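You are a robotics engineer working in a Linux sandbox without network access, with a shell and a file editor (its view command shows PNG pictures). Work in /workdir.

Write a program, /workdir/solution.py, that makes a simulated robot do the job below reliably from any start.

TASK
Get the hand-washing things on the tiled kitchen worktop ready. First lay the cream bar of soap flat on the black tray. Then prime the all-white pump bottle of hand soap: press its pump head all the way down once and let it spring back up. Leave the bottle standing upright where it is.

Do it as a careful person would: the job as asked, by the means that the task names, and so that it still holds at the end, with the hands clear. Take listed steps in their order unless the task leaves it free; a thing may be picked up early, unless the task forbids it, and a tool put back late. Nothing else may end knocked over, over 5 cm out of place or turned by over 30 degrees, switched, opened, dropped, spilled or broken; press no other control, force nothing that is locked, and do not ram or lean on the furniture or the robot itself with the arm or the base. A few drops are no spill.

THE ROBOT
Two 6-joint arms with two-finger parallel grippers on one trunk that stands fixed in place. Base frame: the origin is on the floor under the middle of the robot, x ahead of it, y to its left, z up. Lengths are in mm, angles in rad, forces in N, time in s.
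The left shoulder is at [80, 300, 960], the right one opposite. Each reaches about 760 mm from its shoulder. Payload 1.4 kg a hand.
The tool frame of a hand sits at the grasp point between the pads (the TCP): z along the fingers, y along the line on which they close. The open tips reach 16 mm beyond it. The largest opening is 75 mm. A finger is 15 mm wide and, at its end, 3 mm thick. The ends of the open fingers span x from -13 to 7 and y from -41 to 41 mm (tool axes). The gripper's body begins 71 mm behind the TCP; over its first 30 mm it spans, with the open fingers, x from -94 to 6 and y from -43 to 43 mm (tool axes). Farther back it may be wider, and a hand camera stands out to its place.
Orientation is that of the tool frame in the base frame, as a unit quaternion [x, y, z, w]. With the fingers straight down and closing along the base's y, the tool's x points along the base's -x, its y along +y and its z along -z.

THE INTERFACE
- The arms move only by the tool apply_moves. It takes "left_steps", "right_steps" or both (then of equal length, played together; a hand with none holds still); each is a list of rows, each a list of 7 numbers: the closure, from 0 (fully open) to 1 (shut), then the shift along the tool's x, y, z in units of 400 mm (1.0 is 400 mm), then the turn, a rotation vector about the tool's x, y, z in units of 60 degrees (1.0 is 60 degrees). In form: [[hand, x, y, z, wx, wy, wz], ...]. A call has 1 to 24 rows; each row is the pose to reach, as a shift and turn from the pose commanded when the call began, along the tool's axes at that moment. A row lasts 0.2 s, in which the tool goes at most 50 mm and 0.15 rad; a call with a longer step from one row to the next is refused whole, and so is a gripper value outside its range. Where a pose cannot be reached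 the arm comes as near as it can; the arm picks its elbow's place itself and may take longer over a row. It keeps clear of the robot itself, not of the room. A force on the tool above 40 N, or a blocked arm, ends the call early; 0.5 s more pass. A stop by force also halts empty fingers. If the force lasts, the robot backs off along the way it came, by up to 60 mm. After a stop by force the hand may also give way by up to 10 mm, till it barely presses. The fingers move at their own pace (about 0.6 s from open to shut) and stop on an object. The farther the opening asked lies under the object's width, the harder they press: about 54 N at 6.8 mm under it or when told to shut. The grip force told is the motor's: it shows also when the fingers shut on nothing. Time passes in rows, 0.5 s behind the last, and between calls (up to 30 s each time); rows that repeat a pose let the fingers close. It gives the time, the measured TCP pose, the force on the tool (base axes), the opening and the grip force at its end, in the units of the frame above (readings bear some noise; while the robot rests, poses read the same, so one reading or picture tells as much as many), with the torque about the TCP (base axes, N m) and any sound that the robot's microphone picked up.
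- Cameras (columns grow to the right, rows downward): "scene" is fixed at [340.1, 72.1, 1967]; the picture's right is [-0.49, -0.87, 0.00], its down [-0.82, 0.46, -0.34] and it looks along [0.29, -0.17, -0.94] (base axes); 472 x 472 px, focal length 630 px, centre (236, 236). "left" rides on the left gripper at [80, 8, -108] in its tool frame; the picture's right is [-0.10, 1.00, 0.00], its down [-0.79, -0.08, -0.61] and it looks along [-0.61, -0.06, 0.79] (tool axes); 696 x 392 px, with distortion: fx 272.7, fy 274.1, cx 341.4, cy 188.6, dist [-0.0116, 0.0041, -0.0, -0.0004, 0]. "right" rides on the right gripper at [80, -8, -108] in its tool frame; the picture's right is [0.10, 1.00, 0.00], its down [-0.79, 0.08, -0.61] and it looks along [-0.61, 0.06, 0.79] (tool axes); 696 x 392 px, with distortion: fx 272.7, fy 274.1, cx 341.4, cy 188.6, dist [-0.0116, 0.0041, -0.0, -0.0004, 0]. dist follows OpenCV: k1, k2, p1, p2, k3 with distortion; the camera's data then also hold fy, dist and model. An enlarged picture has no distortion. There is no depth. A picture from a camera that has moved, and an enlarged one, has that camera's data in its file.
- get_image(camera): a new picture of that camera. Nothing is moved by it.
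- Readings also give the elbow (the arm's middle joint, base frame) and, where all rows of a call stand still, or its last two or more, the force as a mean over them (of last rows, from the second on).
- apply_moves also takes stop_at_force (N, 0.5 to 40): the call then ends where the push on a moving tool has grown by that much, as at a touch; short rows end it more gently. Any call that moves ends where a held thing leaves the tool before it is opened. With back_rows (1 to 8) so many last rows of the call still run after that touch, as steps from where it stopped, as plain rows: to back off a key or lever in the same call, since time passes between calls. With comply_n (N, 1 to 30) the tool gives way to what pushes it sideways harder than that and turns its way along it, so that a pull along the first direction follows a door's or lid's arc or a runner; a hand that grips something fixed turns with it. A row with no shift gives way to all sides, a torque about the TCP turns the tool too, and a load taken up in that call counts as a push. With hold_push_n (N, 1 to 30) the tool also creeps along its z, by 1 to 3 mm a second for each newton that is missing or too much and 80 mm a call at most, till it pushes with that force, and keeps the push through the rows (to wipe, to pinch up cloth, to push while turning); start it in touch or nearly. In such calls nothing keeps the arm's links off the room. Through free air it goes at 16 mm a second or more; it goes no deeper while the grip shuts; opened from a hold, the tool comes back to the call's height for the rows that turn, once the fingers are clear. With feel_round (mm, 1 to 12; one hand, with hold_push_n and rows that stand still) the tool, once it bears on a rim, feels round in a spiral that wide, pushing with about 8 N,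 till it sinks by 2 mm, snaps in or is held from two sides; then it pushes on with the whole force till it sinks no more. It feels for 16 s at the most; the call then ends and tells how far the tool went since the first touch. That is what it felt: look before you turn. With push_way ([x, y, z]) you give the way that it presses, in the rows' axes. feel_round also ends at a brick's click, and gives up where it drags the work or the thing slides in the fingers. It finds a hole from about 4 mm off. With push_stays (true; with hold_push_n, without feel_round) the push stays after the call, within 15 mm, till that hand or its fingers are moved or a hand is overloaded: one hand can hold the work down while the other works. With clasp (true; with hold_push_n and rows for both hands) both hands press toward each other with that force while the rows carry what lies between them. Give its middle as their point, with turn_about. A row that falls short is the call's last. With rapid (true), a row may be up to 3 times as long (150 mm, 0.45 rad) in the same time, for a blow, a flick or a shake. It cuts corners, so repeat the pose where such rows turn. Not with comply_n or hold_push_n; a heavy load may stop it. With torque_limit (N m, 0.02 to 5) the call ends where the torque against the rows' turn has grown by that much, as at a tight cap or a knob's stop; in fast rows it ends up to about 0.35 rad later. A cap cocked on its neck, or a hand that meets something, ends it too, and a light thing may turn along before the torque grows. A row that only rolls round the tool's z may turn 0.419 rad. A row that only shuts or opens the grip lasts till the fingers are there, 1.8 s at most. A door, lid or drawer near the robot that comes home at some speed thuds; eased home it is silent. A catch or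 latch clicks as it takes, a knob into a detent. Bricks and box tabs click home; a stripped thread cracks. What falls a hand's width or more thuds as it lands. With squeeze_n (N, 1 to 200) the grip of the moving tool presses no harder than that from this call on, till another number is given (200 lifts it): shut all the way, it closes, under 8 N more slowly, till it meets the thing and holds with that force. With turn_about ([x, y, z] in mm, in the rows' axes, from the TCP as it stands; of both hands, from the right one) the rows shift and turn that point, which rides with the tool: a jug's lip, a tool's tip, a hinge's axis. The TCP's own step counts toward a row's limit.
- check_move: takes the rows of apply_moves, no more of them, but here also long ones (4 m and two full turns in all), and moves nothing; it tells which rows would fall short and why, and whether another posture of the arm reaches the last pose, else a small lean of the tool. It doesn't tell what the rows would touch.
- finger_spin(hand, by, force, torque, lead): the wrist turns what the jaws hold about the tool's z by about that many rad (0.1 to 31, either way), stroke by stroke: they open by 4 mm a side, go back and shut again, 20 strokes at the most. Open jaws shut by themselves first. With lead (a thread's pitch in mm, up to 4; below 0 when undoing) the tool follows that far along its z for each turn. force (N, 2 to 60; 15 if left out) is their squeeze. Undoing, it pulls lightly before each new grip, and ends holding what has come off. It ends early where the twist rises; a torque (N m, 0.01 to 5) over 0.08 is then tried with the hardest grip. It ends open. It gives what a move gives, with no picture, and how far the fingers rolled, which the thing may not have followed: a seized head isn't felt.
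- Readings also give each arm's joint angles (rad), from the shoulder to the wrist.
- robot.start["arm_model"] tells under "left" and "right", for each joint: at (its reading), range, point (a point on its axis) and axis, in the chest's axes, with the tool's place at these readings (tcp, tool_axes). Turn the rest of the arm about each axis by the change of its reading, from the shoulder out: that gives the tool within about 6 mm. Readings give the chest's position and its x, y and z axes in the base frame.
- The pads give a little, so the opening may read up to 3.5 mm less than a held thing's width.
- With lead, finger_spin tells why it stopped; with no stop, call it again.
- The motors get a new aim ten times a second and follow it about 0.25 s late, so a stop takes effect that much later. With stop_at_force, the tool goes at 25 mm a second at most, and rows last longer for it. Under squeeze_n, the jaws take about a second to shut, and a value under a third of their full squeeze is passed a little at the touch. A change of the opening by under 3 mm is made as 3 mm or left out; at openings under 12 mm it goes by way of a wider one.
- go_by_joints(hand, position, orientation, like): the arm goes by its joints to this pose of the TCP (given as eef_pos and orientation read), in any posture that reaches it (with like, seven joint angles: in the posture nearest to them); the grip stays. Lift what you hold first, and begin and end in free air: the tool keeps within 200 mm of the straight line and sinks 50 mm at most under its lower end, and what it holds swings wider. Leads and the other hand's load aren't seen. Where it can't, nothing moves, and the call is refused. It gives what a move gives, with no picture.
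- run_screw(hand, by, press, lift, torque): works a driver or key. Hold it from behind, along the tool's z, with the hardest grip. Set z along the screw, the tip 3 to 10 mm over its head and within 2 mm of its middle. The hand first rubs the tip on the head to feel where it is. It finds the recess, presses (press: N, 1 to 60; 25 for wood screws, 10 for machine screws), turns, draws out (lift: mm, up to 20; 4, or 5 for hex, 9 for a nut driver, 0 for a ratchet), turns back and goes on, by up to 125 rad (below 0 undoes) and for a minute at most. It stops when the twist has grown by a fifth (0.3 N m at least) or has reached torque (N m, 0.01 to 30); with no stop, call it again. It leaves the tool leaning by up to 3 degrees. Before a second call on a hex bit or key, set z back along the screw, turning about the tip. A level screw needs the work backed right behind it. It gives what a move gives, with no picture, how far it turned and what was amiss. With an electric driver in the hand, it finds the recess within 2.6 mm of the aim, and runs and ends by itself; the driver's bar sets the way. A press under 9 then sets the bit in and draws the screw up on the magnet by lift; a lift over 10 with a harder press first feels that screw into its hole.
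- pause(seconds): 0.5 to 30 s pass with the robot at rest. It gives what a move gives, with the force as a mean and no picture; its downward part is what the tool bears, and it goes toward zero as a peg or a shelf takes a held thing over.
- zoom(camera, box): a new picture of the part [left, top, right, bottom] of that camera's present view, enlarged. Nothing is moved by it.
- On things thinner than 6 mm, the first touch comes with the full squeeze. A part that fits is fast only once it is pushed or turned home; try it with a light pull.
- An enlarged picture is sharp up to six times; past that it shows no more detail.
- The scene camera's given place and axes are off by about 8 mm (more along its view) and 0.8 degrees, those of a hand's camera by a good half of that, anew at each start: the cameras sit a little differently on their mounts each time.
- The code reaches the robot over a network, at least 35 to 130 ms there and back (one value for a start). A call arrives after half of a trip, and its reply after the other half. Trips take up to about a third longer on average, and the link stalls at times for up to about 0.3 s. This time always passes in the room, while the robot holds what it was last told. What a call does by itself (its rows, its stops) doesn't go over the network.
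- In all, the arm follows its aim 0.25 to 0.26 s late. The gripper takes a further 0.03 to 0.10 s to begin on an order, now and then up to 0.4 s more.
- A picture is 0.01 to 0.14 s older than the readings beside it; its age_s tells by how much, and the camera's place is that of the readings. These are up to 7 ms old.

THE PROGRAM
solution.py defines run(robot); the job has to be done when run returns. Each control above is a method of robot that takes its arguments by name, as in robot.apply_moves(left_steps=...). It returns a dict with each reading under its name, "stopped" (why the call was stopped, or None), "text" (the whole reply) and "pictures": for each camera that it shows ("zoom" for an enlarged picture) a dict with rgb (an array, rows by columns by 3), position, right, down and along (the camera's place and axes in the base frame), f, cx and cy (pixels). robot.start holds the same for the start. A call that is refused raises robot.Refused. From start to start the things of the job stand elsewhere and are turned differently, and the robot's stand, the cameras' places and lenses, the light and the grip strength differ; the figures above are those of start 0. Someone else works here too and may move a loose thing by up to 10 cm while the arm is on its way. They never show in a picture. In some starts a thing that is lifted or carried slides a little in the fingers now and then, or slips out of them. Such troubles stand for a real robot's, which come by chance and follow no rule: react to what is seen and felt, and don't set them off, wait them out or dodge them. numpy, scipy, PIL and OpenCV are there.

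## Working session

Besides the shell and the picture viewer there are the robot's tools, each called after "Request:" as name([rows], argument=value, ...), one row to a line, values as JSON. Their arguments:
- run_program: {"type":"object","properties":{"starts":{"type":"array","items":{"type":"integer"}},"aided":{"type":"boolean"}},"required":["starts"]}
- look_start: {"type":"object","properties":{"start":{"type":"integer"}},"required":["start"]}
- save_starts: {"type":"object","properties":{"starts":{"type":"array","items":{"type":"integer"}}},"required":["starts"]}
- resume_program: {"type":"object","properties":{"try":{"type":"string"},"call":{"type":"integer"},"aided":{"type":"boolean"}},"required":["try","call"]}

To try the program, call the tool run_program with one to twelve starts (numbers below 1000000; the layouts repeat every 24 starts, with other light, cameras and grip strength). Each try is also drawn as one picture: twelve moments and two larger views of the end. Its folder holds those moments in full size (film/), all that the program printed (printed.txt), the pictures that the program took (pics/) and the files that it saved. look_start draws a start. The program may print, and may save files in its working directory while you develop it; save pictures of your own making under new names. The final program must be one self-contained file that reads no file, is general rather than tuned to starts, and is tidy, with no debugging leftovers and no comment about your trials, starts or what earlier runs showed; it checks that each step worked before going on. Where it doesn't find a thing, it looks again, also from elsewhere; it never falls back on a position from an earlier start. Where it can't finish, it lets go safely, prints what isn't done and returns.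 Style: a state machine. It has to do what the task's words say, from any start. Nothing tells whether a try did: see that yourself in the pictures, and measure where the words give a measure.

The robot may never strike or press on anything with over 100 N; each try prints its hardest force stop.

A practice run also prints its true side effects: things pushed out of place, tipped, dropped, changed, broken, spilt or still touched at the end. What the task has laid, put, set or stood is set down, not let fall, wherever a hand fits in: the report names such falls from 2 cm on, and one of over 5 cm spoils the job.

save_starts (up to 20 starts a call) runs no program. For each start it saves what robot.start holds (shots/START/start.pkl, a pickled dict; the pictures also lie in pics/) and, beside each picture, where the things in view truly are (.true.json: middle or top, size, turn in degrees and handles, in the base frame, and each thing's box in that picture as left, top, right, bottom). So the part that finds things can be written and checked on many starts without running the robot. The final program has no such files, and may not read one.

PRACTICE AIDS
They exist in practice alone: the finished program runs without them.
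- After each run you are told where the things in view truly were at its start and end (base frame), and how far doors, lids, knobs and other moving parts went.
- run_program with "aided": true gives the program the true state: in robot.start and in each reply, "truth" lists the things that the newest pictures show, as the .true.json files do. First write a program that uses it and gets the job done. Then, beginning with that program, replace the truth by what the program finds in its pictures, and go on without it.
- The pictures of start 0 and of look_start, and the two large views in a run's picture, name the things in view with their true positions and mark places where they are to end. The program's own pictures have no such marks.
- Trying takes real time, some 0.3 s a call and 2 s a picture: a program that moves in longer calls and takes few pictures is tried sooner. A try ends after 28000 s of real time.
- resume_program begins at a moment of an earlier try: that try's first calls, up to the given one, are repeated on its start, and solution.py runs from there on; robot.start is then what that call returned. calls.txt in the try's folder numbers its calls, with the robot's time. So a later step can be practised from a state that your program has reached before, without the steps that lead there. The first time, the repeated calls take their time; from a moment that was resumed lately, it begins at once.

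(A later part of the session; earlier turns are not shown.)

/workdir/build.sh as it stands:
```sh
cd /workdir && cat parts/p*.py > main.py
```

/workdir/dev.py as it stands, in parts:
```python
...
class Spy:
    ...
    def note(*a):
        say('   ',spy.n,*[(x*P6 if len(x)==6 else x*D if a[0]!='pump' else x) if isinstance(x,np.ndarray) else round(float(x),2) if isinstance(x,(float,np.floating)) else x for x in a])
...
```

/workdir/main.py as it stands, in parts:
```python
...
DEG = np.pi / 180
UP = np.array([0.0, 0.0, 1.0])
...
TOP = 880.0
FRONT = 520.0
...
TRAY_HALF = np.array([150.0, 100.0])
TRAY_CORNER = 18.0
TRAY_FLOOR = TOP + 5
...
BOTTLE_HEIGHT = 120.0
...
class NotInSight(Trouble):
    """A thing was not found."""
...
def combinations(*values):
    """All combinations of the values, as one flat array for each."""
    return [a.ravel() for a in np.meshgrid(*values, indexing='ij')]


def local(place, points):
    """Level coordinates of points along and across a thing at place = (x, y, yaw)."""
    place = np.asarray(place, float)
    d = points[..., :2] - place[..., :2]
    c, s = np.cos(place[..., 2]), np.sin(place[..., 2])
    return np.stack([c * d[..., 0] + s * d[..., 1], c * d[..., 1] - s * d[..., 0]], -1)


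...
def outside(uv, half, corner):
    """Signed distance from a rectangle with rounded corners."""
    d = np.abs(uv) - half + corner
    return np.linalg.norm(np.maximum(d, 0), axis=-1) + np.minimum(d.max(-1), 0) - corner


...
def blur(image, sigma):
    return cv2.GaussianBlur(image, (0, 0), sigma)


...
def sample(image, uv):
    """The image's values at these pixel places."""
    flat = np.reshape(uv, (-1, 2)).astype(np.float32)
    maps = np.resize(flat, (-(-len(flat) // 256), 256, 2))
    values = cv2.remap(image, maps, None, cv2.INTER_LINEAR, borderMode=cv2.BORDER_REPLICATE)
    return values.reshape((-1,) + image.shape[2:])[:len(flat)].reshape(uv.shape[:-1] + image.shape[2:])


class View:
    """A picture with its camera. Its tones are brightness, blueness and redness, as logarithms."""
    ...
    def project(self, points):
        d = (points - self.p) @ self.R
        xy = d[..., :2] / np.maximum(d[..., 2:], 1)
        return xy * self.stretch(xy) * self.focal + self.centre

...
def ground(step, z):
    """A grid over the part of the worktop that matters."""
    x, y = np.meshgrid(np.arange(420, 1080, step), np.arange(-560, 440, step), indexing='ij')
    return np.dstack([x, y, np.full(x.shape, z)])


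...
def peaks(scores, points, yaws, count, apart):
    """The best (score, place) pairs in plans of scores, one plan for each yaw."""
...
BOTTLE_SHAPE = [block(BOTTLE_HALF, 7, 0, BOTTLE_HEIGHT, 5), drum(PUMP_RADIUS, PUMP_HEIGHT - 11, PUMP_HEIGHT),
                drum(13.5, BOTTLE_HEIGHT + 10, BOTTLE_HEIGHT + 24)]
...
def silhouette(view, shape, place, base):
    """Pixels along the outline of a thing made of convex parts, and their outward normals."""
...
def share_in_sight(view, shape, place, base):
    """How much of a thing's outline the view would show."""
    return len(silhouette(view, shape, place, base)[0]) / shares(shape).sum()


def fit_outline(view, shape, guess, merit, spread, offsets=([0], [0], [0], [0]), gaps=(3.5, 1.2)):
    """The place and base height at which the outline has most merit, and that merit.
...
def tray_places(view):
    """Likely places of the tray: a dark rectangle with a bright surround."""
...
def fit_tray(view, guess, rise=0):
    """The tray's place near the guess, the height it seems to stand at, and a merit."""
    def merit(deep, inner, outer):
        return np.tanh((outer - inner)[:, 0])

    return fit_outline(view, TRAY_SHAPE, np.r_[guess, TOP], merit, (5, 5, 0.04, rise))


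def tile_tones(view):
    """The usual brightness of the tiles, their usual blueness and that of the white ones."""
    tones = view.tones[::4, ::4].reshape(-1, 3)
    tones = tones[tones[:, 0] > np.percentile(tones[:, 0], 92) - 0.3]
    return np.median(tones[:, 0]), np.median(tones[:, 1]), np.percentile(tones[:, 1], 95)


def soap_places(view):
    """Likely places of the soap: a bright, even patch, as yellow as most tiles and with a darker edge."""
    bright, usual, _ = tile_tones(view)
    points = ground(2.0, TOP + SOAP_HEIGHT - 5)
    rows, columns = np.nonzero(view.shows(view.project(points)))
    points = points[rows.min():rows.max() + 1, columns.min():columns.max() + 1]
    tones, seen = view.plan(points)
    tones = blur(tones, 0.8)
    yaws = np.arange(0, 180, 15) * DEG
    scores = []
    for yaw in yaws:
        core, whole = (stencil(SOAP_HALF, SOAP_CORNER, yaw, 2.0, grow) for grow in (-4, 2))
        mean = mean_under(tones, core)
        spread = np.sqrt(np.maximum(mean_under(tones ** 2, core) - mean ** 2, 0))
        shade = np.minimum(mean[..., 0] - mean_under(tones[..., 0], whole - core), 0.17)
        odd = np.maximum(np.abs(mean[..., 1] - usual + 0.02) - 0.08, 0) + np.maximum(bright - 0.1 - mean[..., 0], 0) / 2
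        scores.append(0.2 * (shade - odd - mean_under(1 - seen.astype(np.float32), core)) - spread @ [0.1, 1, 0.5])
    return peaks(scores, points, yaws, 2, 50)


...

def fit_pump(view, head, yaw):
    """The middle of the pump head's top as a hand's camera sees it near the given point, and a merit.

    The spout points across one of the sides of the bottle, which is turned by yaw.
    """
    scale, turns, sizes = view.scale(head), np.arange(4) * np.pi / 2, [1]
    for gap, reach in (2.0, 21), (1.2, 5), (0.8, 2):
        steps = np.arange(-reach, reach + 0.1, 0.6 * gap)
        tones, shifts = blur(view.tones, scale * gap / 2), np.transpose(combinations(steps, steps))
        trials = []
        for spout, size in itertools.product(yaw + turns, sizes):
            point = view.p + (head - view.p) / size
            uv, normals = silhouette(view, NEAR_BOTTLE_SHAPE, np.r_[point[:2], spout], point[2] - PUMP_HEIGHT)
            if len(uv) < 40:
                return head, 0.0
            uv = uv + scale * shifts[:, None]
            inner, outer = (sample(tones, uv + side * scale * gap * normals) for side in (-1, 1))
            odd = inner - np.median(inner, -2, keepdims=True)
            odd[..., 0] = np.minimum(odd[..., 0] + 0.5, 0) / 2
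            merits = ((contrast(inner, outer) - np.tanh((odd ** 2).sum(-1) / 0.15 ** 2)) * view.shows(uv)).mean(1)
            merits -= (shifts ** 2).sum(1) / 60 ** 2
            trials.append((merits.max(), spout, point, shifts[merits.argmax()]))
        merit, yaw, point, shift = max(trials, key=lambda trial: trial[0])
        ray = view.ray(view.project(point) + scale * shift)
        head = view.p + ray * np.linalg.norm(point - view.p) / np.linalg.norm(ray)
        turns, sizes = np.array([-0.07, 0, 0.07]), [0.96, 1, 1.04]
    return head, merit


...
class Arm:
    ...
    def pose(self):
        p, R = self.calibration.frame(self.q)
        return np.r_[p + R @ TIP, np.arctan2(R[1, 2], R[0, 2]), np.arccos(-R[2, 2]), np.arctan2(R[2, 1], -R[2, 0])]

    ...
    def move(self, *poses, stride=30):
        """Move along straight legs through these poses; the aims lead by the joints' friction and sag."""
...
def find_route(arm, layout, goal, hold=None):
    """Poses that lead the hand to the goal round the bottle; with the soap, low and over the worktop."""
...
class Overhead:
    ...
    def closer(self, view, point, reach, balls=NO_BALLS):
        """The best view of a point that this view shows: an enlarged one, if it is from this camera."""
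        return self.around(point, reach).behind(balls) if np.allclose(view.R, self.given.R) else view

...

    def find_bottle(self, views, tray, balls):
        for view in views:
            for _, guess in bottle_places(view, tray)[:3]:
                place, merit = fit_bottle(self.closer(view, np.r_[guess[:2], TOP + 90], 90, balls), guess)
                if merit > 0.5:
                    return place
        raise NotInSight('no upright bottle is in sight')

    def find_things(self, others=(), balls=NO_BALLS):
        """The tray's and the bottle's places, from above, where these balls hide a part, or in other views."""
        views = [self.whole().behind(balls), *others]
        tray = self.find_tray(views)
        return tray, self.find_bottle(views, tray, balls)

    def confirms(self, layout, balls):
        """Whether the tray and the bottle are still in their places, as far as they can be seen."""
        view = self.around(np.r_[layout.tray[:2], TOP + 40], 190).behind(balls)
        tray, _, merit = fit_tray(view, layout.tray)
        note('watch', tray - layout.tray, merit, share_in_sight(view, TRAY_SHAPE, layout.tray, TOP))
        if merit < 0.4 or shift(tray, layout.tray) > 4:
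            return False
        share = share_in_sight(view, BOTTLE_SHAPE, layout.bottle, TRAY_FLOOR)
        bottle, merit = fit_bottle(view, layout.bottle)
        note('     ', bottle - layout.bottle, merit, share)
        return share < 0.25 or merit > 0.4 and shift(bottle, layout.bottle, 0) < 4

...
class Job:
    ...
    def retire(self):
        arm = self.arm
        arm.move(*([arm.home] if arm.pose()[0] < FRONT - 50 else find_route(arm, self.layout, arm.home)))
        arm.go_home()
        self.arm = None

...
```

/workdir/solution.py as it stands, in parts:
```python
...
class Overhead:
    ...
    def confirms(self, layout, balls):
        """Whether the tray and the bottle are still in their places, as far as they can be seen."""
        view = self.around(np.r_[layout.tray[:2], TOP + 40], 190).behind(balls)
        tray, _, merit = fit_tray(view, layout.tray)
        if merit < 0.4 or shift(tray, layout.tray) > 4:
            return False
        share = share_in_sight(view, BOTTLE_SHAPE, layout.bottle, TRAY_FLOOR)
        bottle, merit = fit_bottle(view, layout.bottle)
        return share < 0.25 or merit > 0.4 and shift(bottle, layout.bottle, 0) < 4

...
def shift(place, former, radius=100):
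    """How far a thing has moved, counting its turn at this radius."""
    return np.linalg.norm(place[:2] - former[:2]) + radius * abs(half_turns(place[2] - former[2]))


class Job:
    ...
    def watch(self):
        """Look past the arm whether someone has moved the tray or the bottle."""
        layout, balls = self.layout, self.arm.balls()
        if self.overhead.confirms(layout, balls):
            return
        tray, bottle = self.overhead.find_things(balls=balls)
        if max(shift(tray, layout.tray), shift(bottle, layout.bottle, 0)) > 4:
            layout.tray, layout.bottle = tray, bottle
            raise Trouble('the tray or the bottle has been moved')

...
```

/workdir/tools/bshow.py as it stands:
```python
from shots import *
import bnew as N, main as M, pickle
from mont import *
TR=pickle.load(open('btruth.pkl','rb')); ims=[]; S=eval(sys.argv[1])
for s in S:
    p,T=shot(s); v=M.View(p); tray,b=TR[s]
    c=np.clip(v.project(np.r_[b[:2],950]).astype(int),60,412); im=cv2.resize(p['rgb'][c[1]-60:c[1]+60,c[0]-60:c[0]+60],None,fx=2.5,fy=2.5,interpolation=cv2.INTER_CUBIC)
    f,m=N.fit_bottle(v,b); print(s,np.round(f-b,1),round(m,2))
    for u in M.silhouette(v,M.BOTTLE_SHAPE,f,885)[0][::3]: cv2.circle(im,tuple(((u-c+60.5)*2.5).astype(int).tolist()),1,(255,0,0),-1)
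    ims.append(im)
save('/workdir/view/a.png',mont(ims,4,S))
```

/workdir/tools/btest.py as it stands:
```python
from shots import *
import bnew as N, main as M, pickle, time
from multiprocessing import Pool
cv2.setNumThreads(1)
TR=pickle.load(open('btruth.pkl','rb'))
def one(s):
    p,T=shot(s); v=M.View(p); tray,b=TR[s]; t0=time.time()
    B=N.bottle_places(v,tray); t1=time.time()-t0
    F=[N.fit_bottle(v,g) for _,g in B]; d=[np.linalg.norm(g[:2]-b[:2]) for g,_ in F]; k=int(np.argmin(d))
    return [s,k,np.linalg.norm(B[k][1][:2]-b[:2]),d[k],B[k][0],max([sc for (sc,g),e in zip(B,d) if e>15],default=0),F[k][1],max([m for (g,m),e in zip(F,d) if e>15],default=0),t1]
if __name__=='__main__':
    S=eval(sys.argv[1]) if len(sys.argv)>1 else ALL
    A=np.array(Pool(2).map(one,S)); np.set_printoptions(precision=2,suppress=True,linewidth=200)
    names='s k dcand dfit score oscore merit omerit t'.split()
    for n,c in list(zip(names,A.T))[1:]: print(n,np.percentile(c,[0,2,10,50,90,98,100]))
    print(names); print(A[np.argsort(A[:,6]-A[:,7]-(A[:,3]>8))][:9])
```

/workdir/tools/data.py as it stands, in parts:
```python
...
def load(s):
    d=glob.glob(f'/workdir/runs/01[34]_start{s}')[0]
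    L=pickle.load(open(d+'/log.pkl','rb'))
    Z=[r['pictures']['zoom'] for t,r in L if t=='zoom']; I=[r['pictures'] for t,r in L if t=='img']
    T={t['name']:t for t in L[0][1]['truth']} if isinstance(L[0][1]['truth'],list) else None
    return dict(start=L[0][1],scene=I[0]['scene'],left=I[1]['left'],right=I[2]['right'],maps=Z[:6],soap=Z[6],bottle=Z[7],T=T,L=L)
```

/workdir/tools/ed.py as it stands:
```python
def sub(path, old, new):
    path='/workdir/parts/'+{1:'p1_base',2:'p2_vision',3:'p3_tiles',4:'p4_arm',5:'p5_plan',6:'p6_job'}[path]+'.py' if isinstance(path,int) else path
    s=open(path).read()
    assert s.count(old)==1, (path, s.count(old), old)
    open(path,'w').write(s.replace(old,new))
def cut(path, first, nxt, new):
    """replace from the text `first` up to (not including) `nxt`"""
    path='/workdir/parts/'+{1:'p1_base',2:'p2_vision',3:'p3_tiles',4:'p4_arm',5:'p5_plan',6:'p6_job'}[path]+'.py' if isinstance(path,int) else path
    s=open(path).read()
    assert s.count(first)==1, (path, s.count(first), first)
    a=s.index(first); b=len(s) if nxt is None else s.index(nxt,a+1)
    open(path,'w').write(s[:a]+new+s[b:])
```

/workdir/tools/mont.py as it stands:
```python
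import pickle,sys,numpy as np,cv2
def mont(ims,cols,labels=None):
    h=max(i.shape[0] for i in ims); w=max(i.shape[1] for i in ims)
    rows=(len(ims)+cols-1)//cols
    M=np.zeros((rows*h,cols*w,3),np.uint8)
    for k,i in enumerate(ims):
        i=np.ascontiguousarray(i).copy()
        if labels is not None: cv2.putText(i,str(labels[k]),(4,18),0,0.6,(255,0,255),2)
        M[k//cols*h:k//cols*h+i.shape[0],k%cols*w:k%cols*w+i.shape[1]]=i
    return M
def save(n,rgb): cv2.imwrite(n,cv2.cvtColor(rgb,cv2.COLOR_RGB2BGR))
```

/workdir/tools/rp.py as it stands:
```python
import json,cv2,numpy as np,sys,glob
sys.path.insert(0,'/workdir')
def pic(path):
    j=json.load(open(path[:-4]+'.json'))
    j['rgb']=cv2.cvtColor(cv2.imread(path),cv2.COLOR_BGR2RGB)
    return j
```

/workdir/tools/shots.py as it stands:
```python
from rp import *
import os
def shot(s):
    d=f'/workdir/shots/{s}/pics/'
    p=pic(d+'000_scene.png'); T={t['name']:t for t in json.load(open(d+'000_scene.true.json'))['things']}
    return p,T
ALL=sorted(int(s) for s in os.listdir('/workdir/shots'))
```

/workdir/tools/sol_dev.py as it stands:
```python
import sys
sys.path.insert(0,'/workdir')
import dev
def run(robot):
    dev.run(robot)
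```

View /workdir/view/a.png

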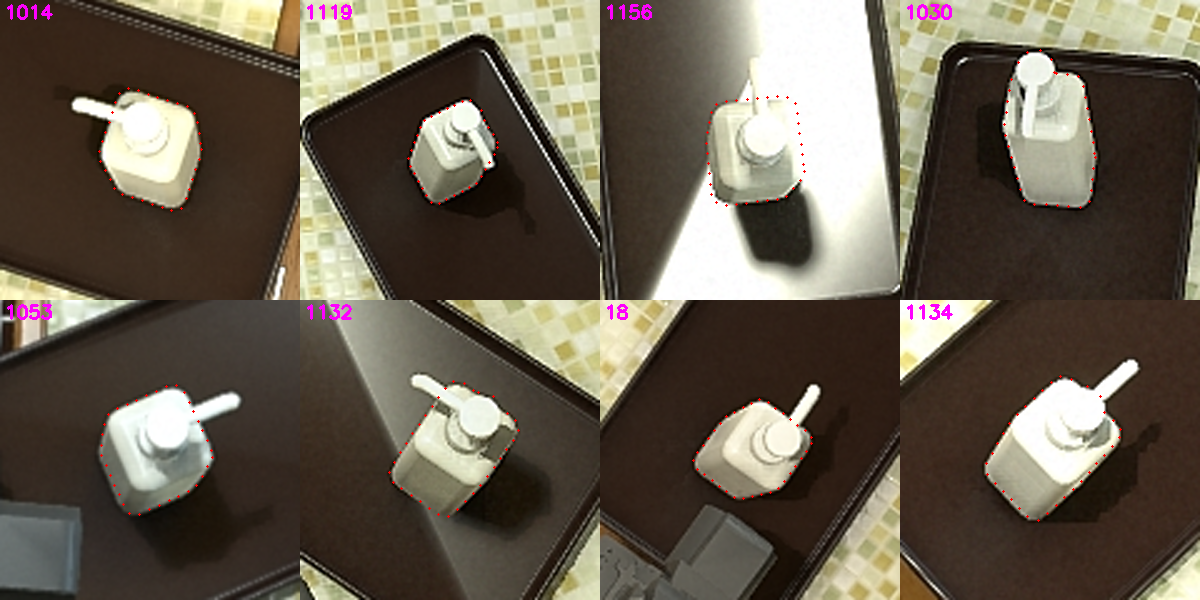

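```bash
cd /workdir/tools; cat > bnew.py <<'E'
from rp import *
from main import *
def bottle_merit(view, tray, places):
    dim = tile_tones(view)[0] - 1.0
    on_tray = outside(local(tray, places), TRAY_HALF, TRAY_CORNER)[..., None] < -25

    def merit(deep, inner, outer):
        step = inner - outer
        pale = np.clip((np.minimum(deep, inner + 0.3)[..., 0] - dim) / 0.3, 0, 1)
        return pale * np.where(on_tray, np.tanh(G * np.abs(step[..., 0])), 0.9*np.tanh(np.maximum(step @ [1, 4, 0], 0)))
    return merit
G=float(os.environ.get('G',5))
def bottle_places(view, tray):
    steps = np.arange(-20, 21, 4.0)
    shifts = np.transpose(combinations(steps, steps, [0]))
    anchors = ground(44.0, TRAY_FLOOR).reshape(-1, 3)
    anchors = anchors[(outside(local(tray, anchors), TRAY_HALF, TRAY_CORNER) < 70)]
    scale = view.scale(np.r_[tray[:2], TOP])
    gap = max(3.0 * scale, 1.3)
    tones = blur(view.tones, gap / 1.5)
    yaws = np.arange(0, 90, 22.5) * DEG
    scores = np.full((len(yaws), len(anchors), len(shifts)), -1.0)
    for j, anchor in enumerate(anchors):
      merit = bottle_merit(view, tray, anchor + shifts)
      for i, yaw in enumerate(yaws):
        uv, normals = silhouette(view, BOTTLE_SHAPE, np.r_[anchor[:2], yaw], TRAY_FLOOR)
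        if len(uv) > 40:
            middle = anchor + 80 * UP
            uv, normals = uv[::3] + (view.project(middle + shifts) - view.project(middle))[:, None], normals[::3]
            scores[i, j] = merit(*(sample(tones, uv + d * normals) for d in (-gap - 3.5 * scale, -gap, gap))).mean(1)
    return peaks(scores, anchors[:, None] + shifts, yaws, 3, 25)

def fit_bottle(view, tray, guess):
    offsets = [-5, 0, 5], [-5, 0, 5], np.arange(0, 90, 15) * DEG, [0]
    place, _, merit = fit_outline(view, BOTTLE_SHAPE, np.r_[guess, TRAY_FLOOR], bottle_merit(view, tray, guess), (5, 5, 0.1, 0), offsets)
    return place, merit
E
sed -i '1a import os' bnew.py; sed -i 's/fit_bottle(v,g)/fit_bottle(v,tray,g)/' btest.py;  sed -i 's/fit_bottle(v,b)/fit_bottle(v,tray,b)/' bshow.py
for G in 3 6; do G=$G OMP_NUM_THREADS=1 python3 btest.py "[1156,1036,1108,1064,1084,1132,1112,1026,1035,8,1093,1110,1119,1134,1059,1014,1009,1151,18,10,1098,1030,1053,2,1046,36]" | tail -15 | head -12; done
```

```text
score [0.38 0.39 0.47 0.87 0.97 0.98 0.98]
oscore [0.   0.18 0.39 0.44 0.5  0.58 0.6 ]
merit [0.48 0.6  0.74 0.96 0.99 1.   1.  ]
omerit [0.   0.19 0.39 0.44 0.49 0.54 0.56]
t [0.31 0.32 0.32 0.33 0.35 0.36 0.36]
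['s', 'k', 'dcand', 'dfit', 'score', 'oscore', 'merit', 'omerit', 't']
[[1156.      2.      2.14    2.32    0.5     0.6     0.48    0.56    0.32]
 [1030.      1.     16.55    9.55    0.43    0.      1.      0.      0.34]
 [1036.      0.      0.91    0.15    0.68    0.5     0.73    0.48    0.32]
 [1064.      0.      0.59    0.42    0.68    0.45    0.72    0.47    0.33]
 [1108.      0.      1.94    0.31    0.72    0.46    0.76    0.45    0.34]
 [1132.      0.      0.25    0.13    0.78    0.43    0.78    0.43    0.33]
score [0.37 0.39 0.43 0.86 0.99 1.   1.  ]
oscore [0.   0.   0.4  0.5  0.58 0.65 0.68]
merit [0.58 0.71 0.86 0.98 1.   1.   1.  ]
omerit [0.   0.   0.4  0.48 0.58 0.61 0.62]
t [0.3  0.3  0.31 0.33 0.34 0.35 0.36]
['s', 'k', 'dcand', 'dfit', 'score', 'oscore', 'merit', 'omerit', 't']
[[1030.      1.     35.78    9.57    0.53    0.49    1.      0.47    0.33]
 [1156.      1.      5.44    2.99    0.61    0.68    0.58    0.62    0.33]
 [1064.      0.      0.59    0.56    0.82    0.57    0.84    0.6     0.32]
 [1036.      0.      0.91    0.63    0.8     0.58    0.86    0.56    0.33]
 [1084.      0.      1.46    0.6     0.91    0.57    0.9     0.57    0.31]
 [1132.      0.      0.25    0.36    0.85    0.53    0.85    0.51    0.32]
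```

```bash
cd /workdir/tools; sed -i 's/< -25/< -10/' bnew.py; G=5 OMP_NUM_THREADS=1 python3 btest.py; python3 - <<'E'
from shots import *
from mont import *
import pickle,main as M
TR=pickle.load(open('btruth.pkl','rb')); S=[1030,1053,1077,1064,1062,1110]; ims=[]
for s in S:
    p,T=shot(s); v=M.View(p); im=p['rgb'].copy()
    for u in M.silhouette(v,M.TRAY_SHAPE,TR[s][0],880)[0]: cv2.circle(im,tuple(u.round().astype(int).tolist()),1,(255,0,0),-1)
    ims.append(cv2.resize(im,(400,400),interpolation=cv2.INTER_AREA))
save('/workdir/view/a.png',mont(ims,3,S))
E
```

```text
k [0. 0. 0. 0. 2. 2. 2.]
dcand [ 0.19  0.28  0.86  2.43 27.32 30.53 34.33]
dfit [0.01 0.03 0.06 0.54 1.93 3.42 9.52]
score [0.34 0.37 0.41 0.95 0.99 1.   1.  ]
oscore [0.   0.   0.31 0.45 0.52 0.59 0.66]
merit [0.55 0.84 0.96 0.99 1.   1.   1.  ]
omerit [0.   0.   0.26 0.43 0.52 0.57 0.6 ]
t [0.26 0.27 0.3  0.34 0.38 0.4  0.42]
['s', 'k', 'dcand', 'dfit', 'score', 'oscore', 'merit', 'omerit', 't']
[[1156.      2.      5.44    2.69    0.58    0.66    0.55    0.6     0.32]
 [1030.      0.      9.07    9.52    0.96    0.      1.      0.      0.35]
 [1064.      0.      0.59    1.16    0.79    0.54    0.82    0.57    0.32]
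 [1036.      0.      0.91    0.13    0.78    0.56    0.83    0.54    0.35]
 [1132.      0.      0.25    0.16    0.84    0.5     0.84    0.5     0.32]
 [1108.      0.      1.94    0.19    0.84    0.52    0.86    0.5     0.35]
 [1147.      0.      2.86    0.93    0.95    0.5     0.99    0.6     0.33]
 [1045.      0.      2.66    0.44    0.97    0.62    0.98    0.6     0.42]
 [1086.      2.     25.79    3.3     0.48    0.58    0.98    0.57    0.35]]
```

View /workdir/view/a.png

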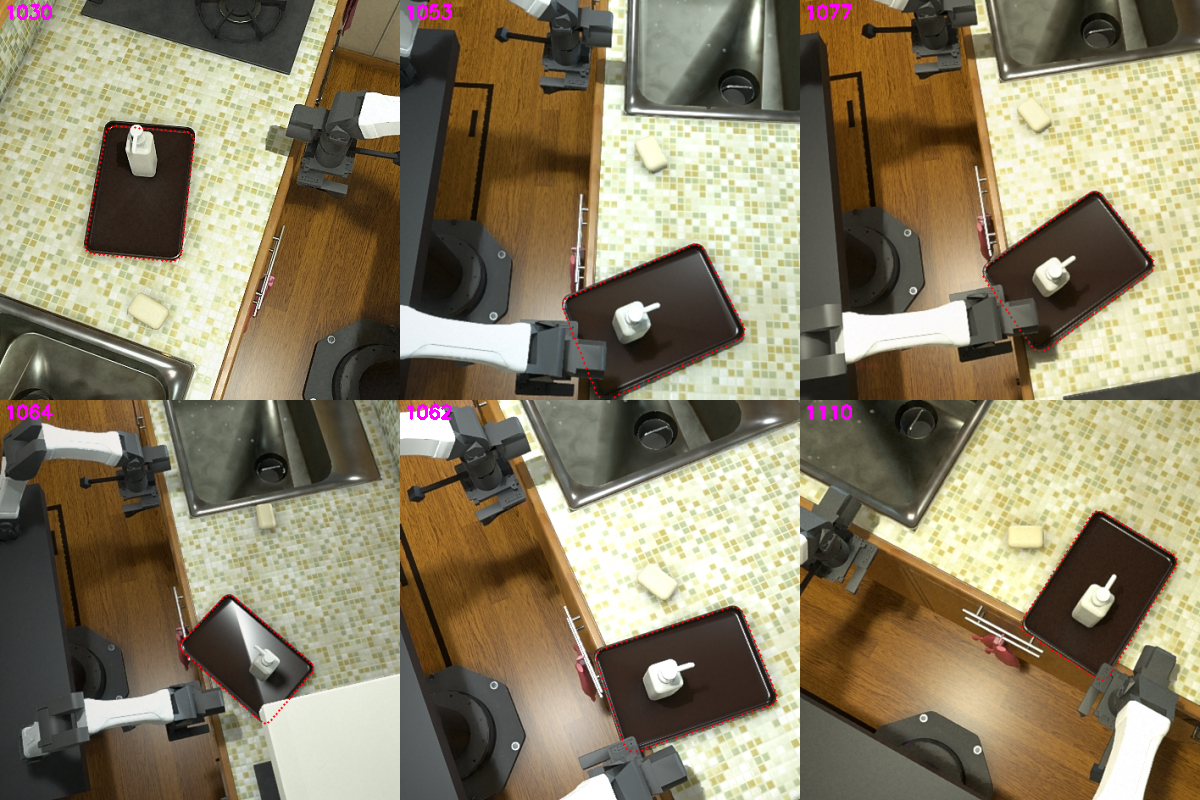

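```bash
cd /workdir/tools; python3 - <<'E'
from ed import *
cut(2,'def bottle_places','def fit_pump','''def bottle_merit(view, tray, places):
    """Judges a bottle's outline: pale within and whiter than without, or any edge where the tray may shine."""
    dim = tile_tones(view)[0] - 1.0
    on_tray = outside(local(tray, places), TRAY_HALF, TRAY_CORNER)[..., None] < -10

    def merit(deep, inner, outer):
        step = inner - outer
        pale = np.clip((np.minimum(deep, inner + 0.3)[..., 0] - dim) / 0.3, 0, 1)
        return pale * np.tanh(np.maximum(step @ [1, 4, 0], 0) + 4 * on_tray * np.abs(step[..., 0]))

    return merit


def bottle_places(view, tray):
    """Likely places of the bottle on and round the tray, found by shifting its outline about some anchors."""
    anchors, steps = ground(44.0, TRAY_FLOOR).reshape(-1, 3), np.arange(-20, 21, 4.0)
    anchors = anchors[outside(local(tray, anchors), TRAY_HALF, TRAY_CORNER) < 70]
    shifts, yaws = np.transpose(combinations(steps, steps, [0])), np.arange(4) * np.pi / 8
    scale = view.scale(np.r_[tray[:2], TOP])
    tones, scores = blur(view.tones, 2 * scale), np.zeros((len(yaws), len(anchors), len(shifts)))
    for j, anchor in enumerate(anchors):
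        merit, middle = bottle_merit(view, tray, anchor + shifts), anchor + BOTTLE_HEIGHT / 2 * UP
        for i, yaw in enumerate(yaws):
            uv, normals = silhouette(view, BOTTLE_SHAPE, np.r_[anchor[:2], yaw], TRAY_FLOOR)
            if len(uv) > 50:
                uv = uv[::3] + (view.project(middle + shifts) - view.project(middle))[:, None]
                scores[i, j] = merit(*(sample(tones, uv + d * scale * normals[::3]) for d in (-6.5, -3, 3))).mean(1)
    return peaks(scores, anchors[:, None] + shifts, yaws, 3, 35)


def fit_bottle(view, tray, guess):
    """The bottle's place near the guess, and a merit."""
    offsets = [-6, 0, 6], [-6, 0, 6], np.arange(0, 90, 15) * DEG, [0]
    place, _, merit = fit_outline(view, BOTTLE_SHAPE, np.r_[guess, TRAY_FLOOR], bottle_merit(view, tray, guess),
                                  (5, 5, 0.1, 0), offsets)
    return place, merit


''')
sub(2,'''    """The usual brightness of the tiles, their usual blueness and that of the white ones."""
    tones = view.tones[::4, ::4].reshape(-1, 3)
    tones = tones[tones[:, 0] > np.percentile(tones[:, 0], 92) - 0.3]
    return np.median(tones[:, 0]), np.median(tones[:, 1]), np.percentile(tones[:, 1], 95)
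''','''    """The usual brightness and blueness of the tiles."""
    tones = view.tones[::4, ::4, :2].reshape(-1, 2)
    return np.median(tones[tones[:, 0] > np.percentile(tones[:, 0], 92) - 0.3], 0)
''')
sub(2,'bright, usual, _ = tile_tones(view)','bright, usual = tile_tones(view)')
cut(6,'    def find_bottle','    def find_things','''    def find_bottle(self, views, tray, balls):
        for view in views:
            fits = []
            for _, guess in bottle_places(self.closer(view, np.r_[tray[:2], TOP + 60], 240, balls), tray):
                near = self.closer(view, np.r_[guess[:2], TOP + 90], 90, balls)
                place, merit = fit_bottle(near, tray, guess)
                note('bottle', place, merit, share_in_sight(near, BOTTLE_SHAPE, place, TRAY_FLOOR))
                if share_in_sight(near, BOTTLE_SHAPE, place, TRAY_FLOOR) > 0.35:
                    fits.append((merit, place))
            merit, place = max(fits, key=lambda fit: fit[0], default=(0, None))
            if merit > 0.66:
                return place
        raise NotInSight('no upright bottle is in sight')

''')
sub(6,'fit_bottle(view, layout.bottle)','fit_bottle(view, layout.tray, layout.bottle)')
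sub(6,'''        arm.move(*([arm.home] if arm.pose()[0] < FRONT - 50 else find_route(arm, self.layout, arm.home)))
''','''        over_worktop = self.layout is not None and arm.pose()[0] > FRONT - 40
        arm.move(*(find_route(arm, self.layout, arm.home) if over_worktop else [arm.home]))
''')
E
cd ..; sh build.sh; cat runs/046_start125/printed.txt; awk '{print $1,$2,$4}' runs/046_start125/calls.txt | tail -42 | tr '\n' ';'; cat dev.py; cat tools/summ.py
```

```text
aim: the tray or the bottle has been moved
71 93.1 get_image;72 94.3 zoom;73 96.2 pause;74 98.4 apply_moves;75 102.4 apply_moves;76 103.3 go_by_joints;77 103.3 get_image;78 104.5 zoom;79 104.8 zoom;80 105.3 zoom;81 107.0 apply_moves;82 109.8 apply_moves;83 109.9 zoom;84 112.0 apply_moves;85 112.0 zoom;86 113.4 apply_moves;87 113.5 zoom;88 113.8 get_image;89 115.1 zoom;90 115.3 zoom;91 115.6 zoom;92 117.8 apply_moves;93 117.9 get_image;94 121.0 apply_moves;95 121.1 get_image;96 123.0 apply_moves;97 125.2 apply_moves;98 125.3 get_image;99 128.3 apply_moves;100 129.8 pause;101 129.9 get_image;102 132.4 apply_moves;103 134.2 apply_moves;104 135.8 apply_moves;105 137.2 apply_moves;106 140.5 apply_moves;107 144.6 apply_moves;108 145.5 go_by_joints;109 145.5 get_image;110 146.8 zoom;111 147.1 zoom;112 147.6 zoom;"""Development wrapper: runs main.py, logs every call and state to files."""
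import sys,pickle,time,traceback
import numpy as np
import main
np.set_printoptions(precision=1,suppress=True,linewidth=220)
LOG=[]; P6=np.array([1,1,1,1/main.DEG,1/main.DEG,1/main.DEG]); D=np.array([1,1,1/main.DEG])
def say(*a):
    with open('trace.txt','a') as f: print(*a,file=f)
class Spy:
    def __init__(s,r): s._r=r; s.start=r.start; s.Refused=r.Refused; s.n=0; s.truth={t['name']:t for t in r.start.get('truth') or []}; s.last=r.start
    def __getattr__(s,k):
        f=getattr(s._r,k)
        def g(**kw):
            r=f(**kw); s.n+=1; s.last=r
            for t in r.get('truth') or []: s.truth[t['name']]=t
            LOG.append(('call',k,kw,r))
            if r.get('stopped'): say('   STOP',s.n,r['stopped'][:110])
            snd=[f'{x}:{r[x]}' for x in r if 'sound' in x or 'hear' in x or 'short' in x]
            if snd: say('   ',s.n,snd)
            return r
        return g
def wrap(cls,name,after):
    f=getattr(cls,name)
    def g(s,*a,**k):
        r=f(s,*a,**k); after(s,r,*a,**k); return r
    g.__name__=name; setattr(cls,name,g)
def tr(spy,n):
    t=spy.truth.get(n); return None if t is None else np.r_[t['centre'],t.get('yaw',0),t.get('tilt',0)]
def install(spy):
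    A=main.Arm; J=main.Job
    f0=A.send
    def send(s,aims,**o):
        q0,a0=s.q.copy(),s.aim.copy(); r=f0(s,aims,**o); LOG.append(('send',s.hand,q0,a0,aims,s.q.copy(),r)); return r
    A.send=send
    f1=A.look
    def look(s,tiles):
        p0=s.pose(); t=time.time(); ok=f1(s,tiles); LOG.append(('look',s.hand,s.q.copy(),ok,None,None,spy.n,s.pose()))
        say('   look',spy.n,s.hand,ok,'pose',s.pose()*P6,'moved',(s.pose()-p0)*P6,'%.1fs'%(time.time()-t)); return ok
    A.look=look
    f2=A.picture
    def picture(s,box=None):
        v=f2(s,box); LOG.append(('pic',s.hand,s.q.copy(),v.p,v.R,spy.n,s.pose())); return v
    A.picture=picture
    f3=A.settle
    def settle(s,pose,*a,**k):
        e0=(s.pose()-pose)[:3]; n=spy.n; r=f3(s,pose,*a,**k); say('   settle',spy.n,e0,'->',(s.pose()-pose)*P6,spy.n-n); return r
    A.settle=settle
    wrap(A,'grip',lambda s,r,c,**k: say('   grip',spy.n,s.hand,round(c,2),s.opening))
    for name in STATES:
        def mk(name):
            f=getattr(J,name)
            def g(s):
                t=time.time(); say('>',name,spy.n,s.arm.hand if s.arm else '',(s.hold if name=='pick' else ''),*([np.reshape(s.goal,(-1,6))*P6] if name in('pick','drag','put') else [s.goal*P6] if name=='press' else []))
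                if s.layout: LOG.append(('state',name,spy.n,main.copy.deepcopy(s.layout),s.goal))
                try: r=f(s)
                except (main.Trouble,spy.Refused) as e: say('  TROUBLE',e); raise
                if name=='survey':
                    L=s.layout; say('   soap',L.soap*D,'tray',L.tray*D,'bottle',L.bottle*D,'| true',tr(spy,'bar of soap'),tr(spy,'lacquer tray'),tr(spy,'hand soap bottle'),'%.0fs'%(time.time()-t))
                return r
            g.__name__=name; setattr(J,name,g)
        if hasattr(J,name): mk(name)
STATES=['prepare','survey','choose','push','drag','pick','carry','put','press','touch','aim','calibrate','recover','search','give_up']
def run(robot,fn=None):
    spy=Spy(robot); install(spy); LOG.append(('start',robot.start))
    main.say=say
    def note(*a):
        say('   ',spy.n,*[(x*P6 if len(x)==6 else x*D if a[0]!='pump' else x) if isinstance(x,np.ndarray) else round(float(x),2) if isinstance(x,(float,np.floating)) else x for x in a])
    main.note=note
    try: (fn or main.run)(spy)
    except Exception: say(traceback.format_exc()); print(traceback.format_exc()[-400:])
    finally: pickle.dump(LOG,open('log.pkl','wb'))
"""one line per run: states, troubles, press"""
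import sys,glob,re
for d in sorted(sum([glob.glob(f'/workdir/runs/{a}*') for a in sys.argv[1:]],[]),key=lambda d:(d.split('/')[-1][:3],int(d.split('start')[-1]))):
    out=[]
    for l in open(d+'/trace.txt'):
        w=l.split()
        if l.startswith('>') and w[1] in('pick','push','drag','put','search','give_up','aim'): out.append(w[1]+(w[3][0].upper() if len(w)>3 else ''))
        elif 'TROUBLE' in l: out.append('!'+l.strip()[8:58]+'!')
        elif len(w)>1 and w[1]=='drag': out.append('%d'%round(float(l.split('[')[1].split()[2])))
        elif len(w)>1 and w[1]=='contact': out.append('c'+''.join(l.split('contact')[1].split(']')[0].split()[1:]))
        elif len(w)>1 and w[1]=='pressed': out.append('F'+l.split(']')[1][1:20].strip())
        elif len(w)>1 and w[1]=='drift': out.append('d'+''.join(w[3:]))
        elif 'Traceback' in l: out.append('CRASH')
    print(d.split('/')[-1].replace('start',''),' '.join(out)[:420])
```

```bash
cd /workdir/tools; ls ../runs/046_start125/pics/*.png | xargs -n1 basename | tail -32 | tr '\n' ' '; python3 - <<'E'
from rp import *
from mont import *
d='/workdir/runs/046_start125/pics/'
F=sorted(glob.glob(d+'*.png')); F=[f for f in F if 64<=int(f.split('/')[-1][:3])<=73]
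save('/workdir/view/a.png',mont([cv2.resize(pic(f)['rgb'],(330,330),interpolation=cv2.INTER_AREA) for f in F],4,[f.split('/')[-1][:8] for f in F]))
E
```

```text
052_zoom.png 054_zoom.png 057_left.png 061_zoom.png 069_scene.png 070_zoom.png 071_zoom.png 072_zoom.png 076_zoom.png 078_zoom.png 083_zoom.png 084_scene.png 085_zoom.png 091_scene.png 092_zoom.png 093_zoom.png 094_zoom.png 098_zoom.png 100_zoom.png 102_zoom.png 103_scene.png 104_zoom.png 105_zoom.png 106_zoom.png 108_right.png 111_right.png 114_right.png 118_right.png 128_scene.png 129_zoom.png 130_zoom.png 131_zoom.png 
```

View /workdir/view/a.png

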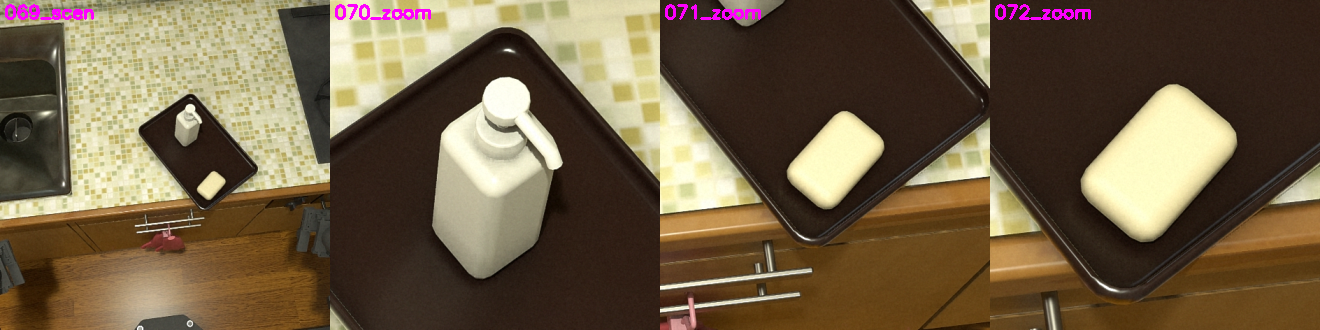

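```bash
cd /workdir/tools; python3 - <<'E'
from rp import *
from mont import *
import main as M
np.set_printoptions(precision=2,suppress=True)
d='/workdir/runs/046_start125/pics/'
F=[d+n+'.png' for n in ('083_zoom','084_scene','102_zoom')]
v=M.View(pic(d+'069_scene.png')); tray=M.fit_tray(v,M.tray_places(v)[0][1]); print(tray)
for n in '007_zoom 076_zoom 078_zoom 083_zoom 084_scene 091_scene 100_zoom 102_zoom 103_scene'.split():
    v=M.View(pic(d+n+'.png')); print(n,M.fit_tray(v,tray[0]),M.fit_tray(v,tray[0],rise=15)[1:])
save('/workdir/view/a.png',mont([cv2.resize(pic(f)['rgb'],(400,400),interpolation=cv2.INTER_AREA) for f in F],3,[f.split('/')[-1][:8] for f in F]))
E
```

```text
(array([ 674.05, -111.85,    0.53]), np.float64(880.0), np.float64(0.7031793594360352))
007_zoom (array([ 674.9 , -112.63,    0.53]), np.float64(880.0), np.float64(0.5889415740966797)) (np.float64(887.1140954778446), np.float64(0.6954771876335144))
076_zoom (array([ 675.87, -112.2 ,    0.53]), np.float64(880.0), np.float64(0.5503879189491272)) (np.float64(885.6878127425243), np.float64(0.6121232509613037))
078_zoom (array([ 675.2 , -113.01,    0.53]), np.float64(880.0), np.float64(0.4991413652896881)) (np.float64(887.125648939866), np.float64(0.5786039233207703))
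083_zoom (array([ 675.16, -112.82,    0.53]), np.float64(880.0), np.float64(0.5149573683738708)) (np.float64(886.7320261100542), np.float64(0.6039949059486389))
084_scene (array([ 673.96, -111.75,    0.53]), np.float64(880.0), np.float64(0.6198574900627136)) (np.float64(881.8127648183087), np.float64(0.6213076710700989))
091_scene (array([ 674.09, -111.85,    0.53]), np.float64(880.0), np.float64(0.7023404240608215)) (np.float64(880.6844732436135), np.float64(0.7028264403343201))
100_zoom (array([ 675.19, -113.01,    0.53]), np.float64(880.0), np.float64(0.5024086833000183)) (np.float64(887.1399465679677), np.float64(0.5849202275276184))
102_zoom (array([ 675.11, -112.79,    0.53]), np.float64(880.0), np.float64(0.5123153328895569)) (np.float64(886.821460916168), np.float64(0.6054215431213379))
103_scene (array([ 673.84, -111.57,    0.53]), np.float64(880.0), np.float64(0.6175692677497864)) (np.float64(882.1302256998229), np.float64(0.6195683479309082))
```

View /workdir/view/a.png

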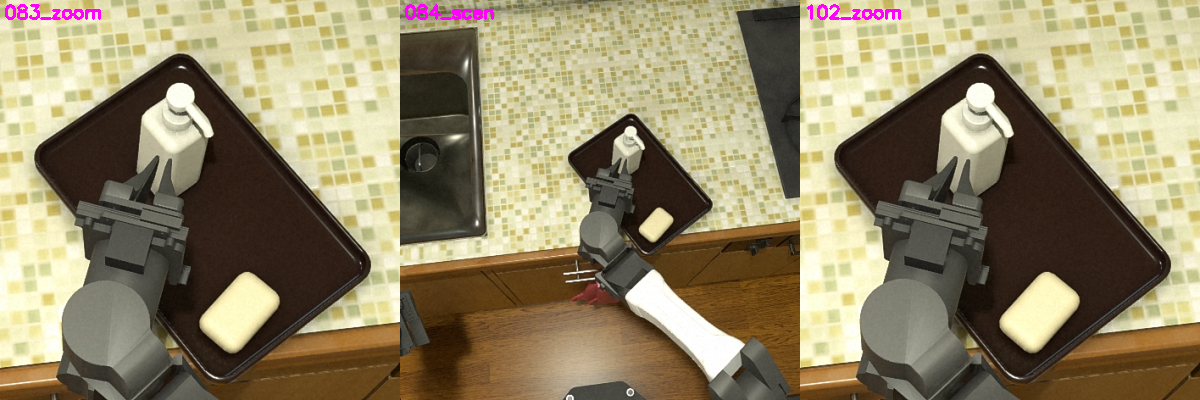

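```bash
cd /workdir/tools; python3 - <<'E'
from ed import *
sub(6,"return share < 0.25 or merit > 0.4 and shift(bottle, layout.bottle, 0) < 4","return share < 0.25 or merit > 0.5 and shift(bottle, layout.bottle, 0) < 10")
sub(6,"if max(shift(tray, layout.tray), shift(bottle, layout.bottle, 0)) > 4:","if shift(tray, layout.tray) > 4 or shift(bottle, layout.bottle, 0) > 10:")
E
cd ..; sh build.sh; cp tools/sol_dev.py solution.py
```

```text
(no output)
```

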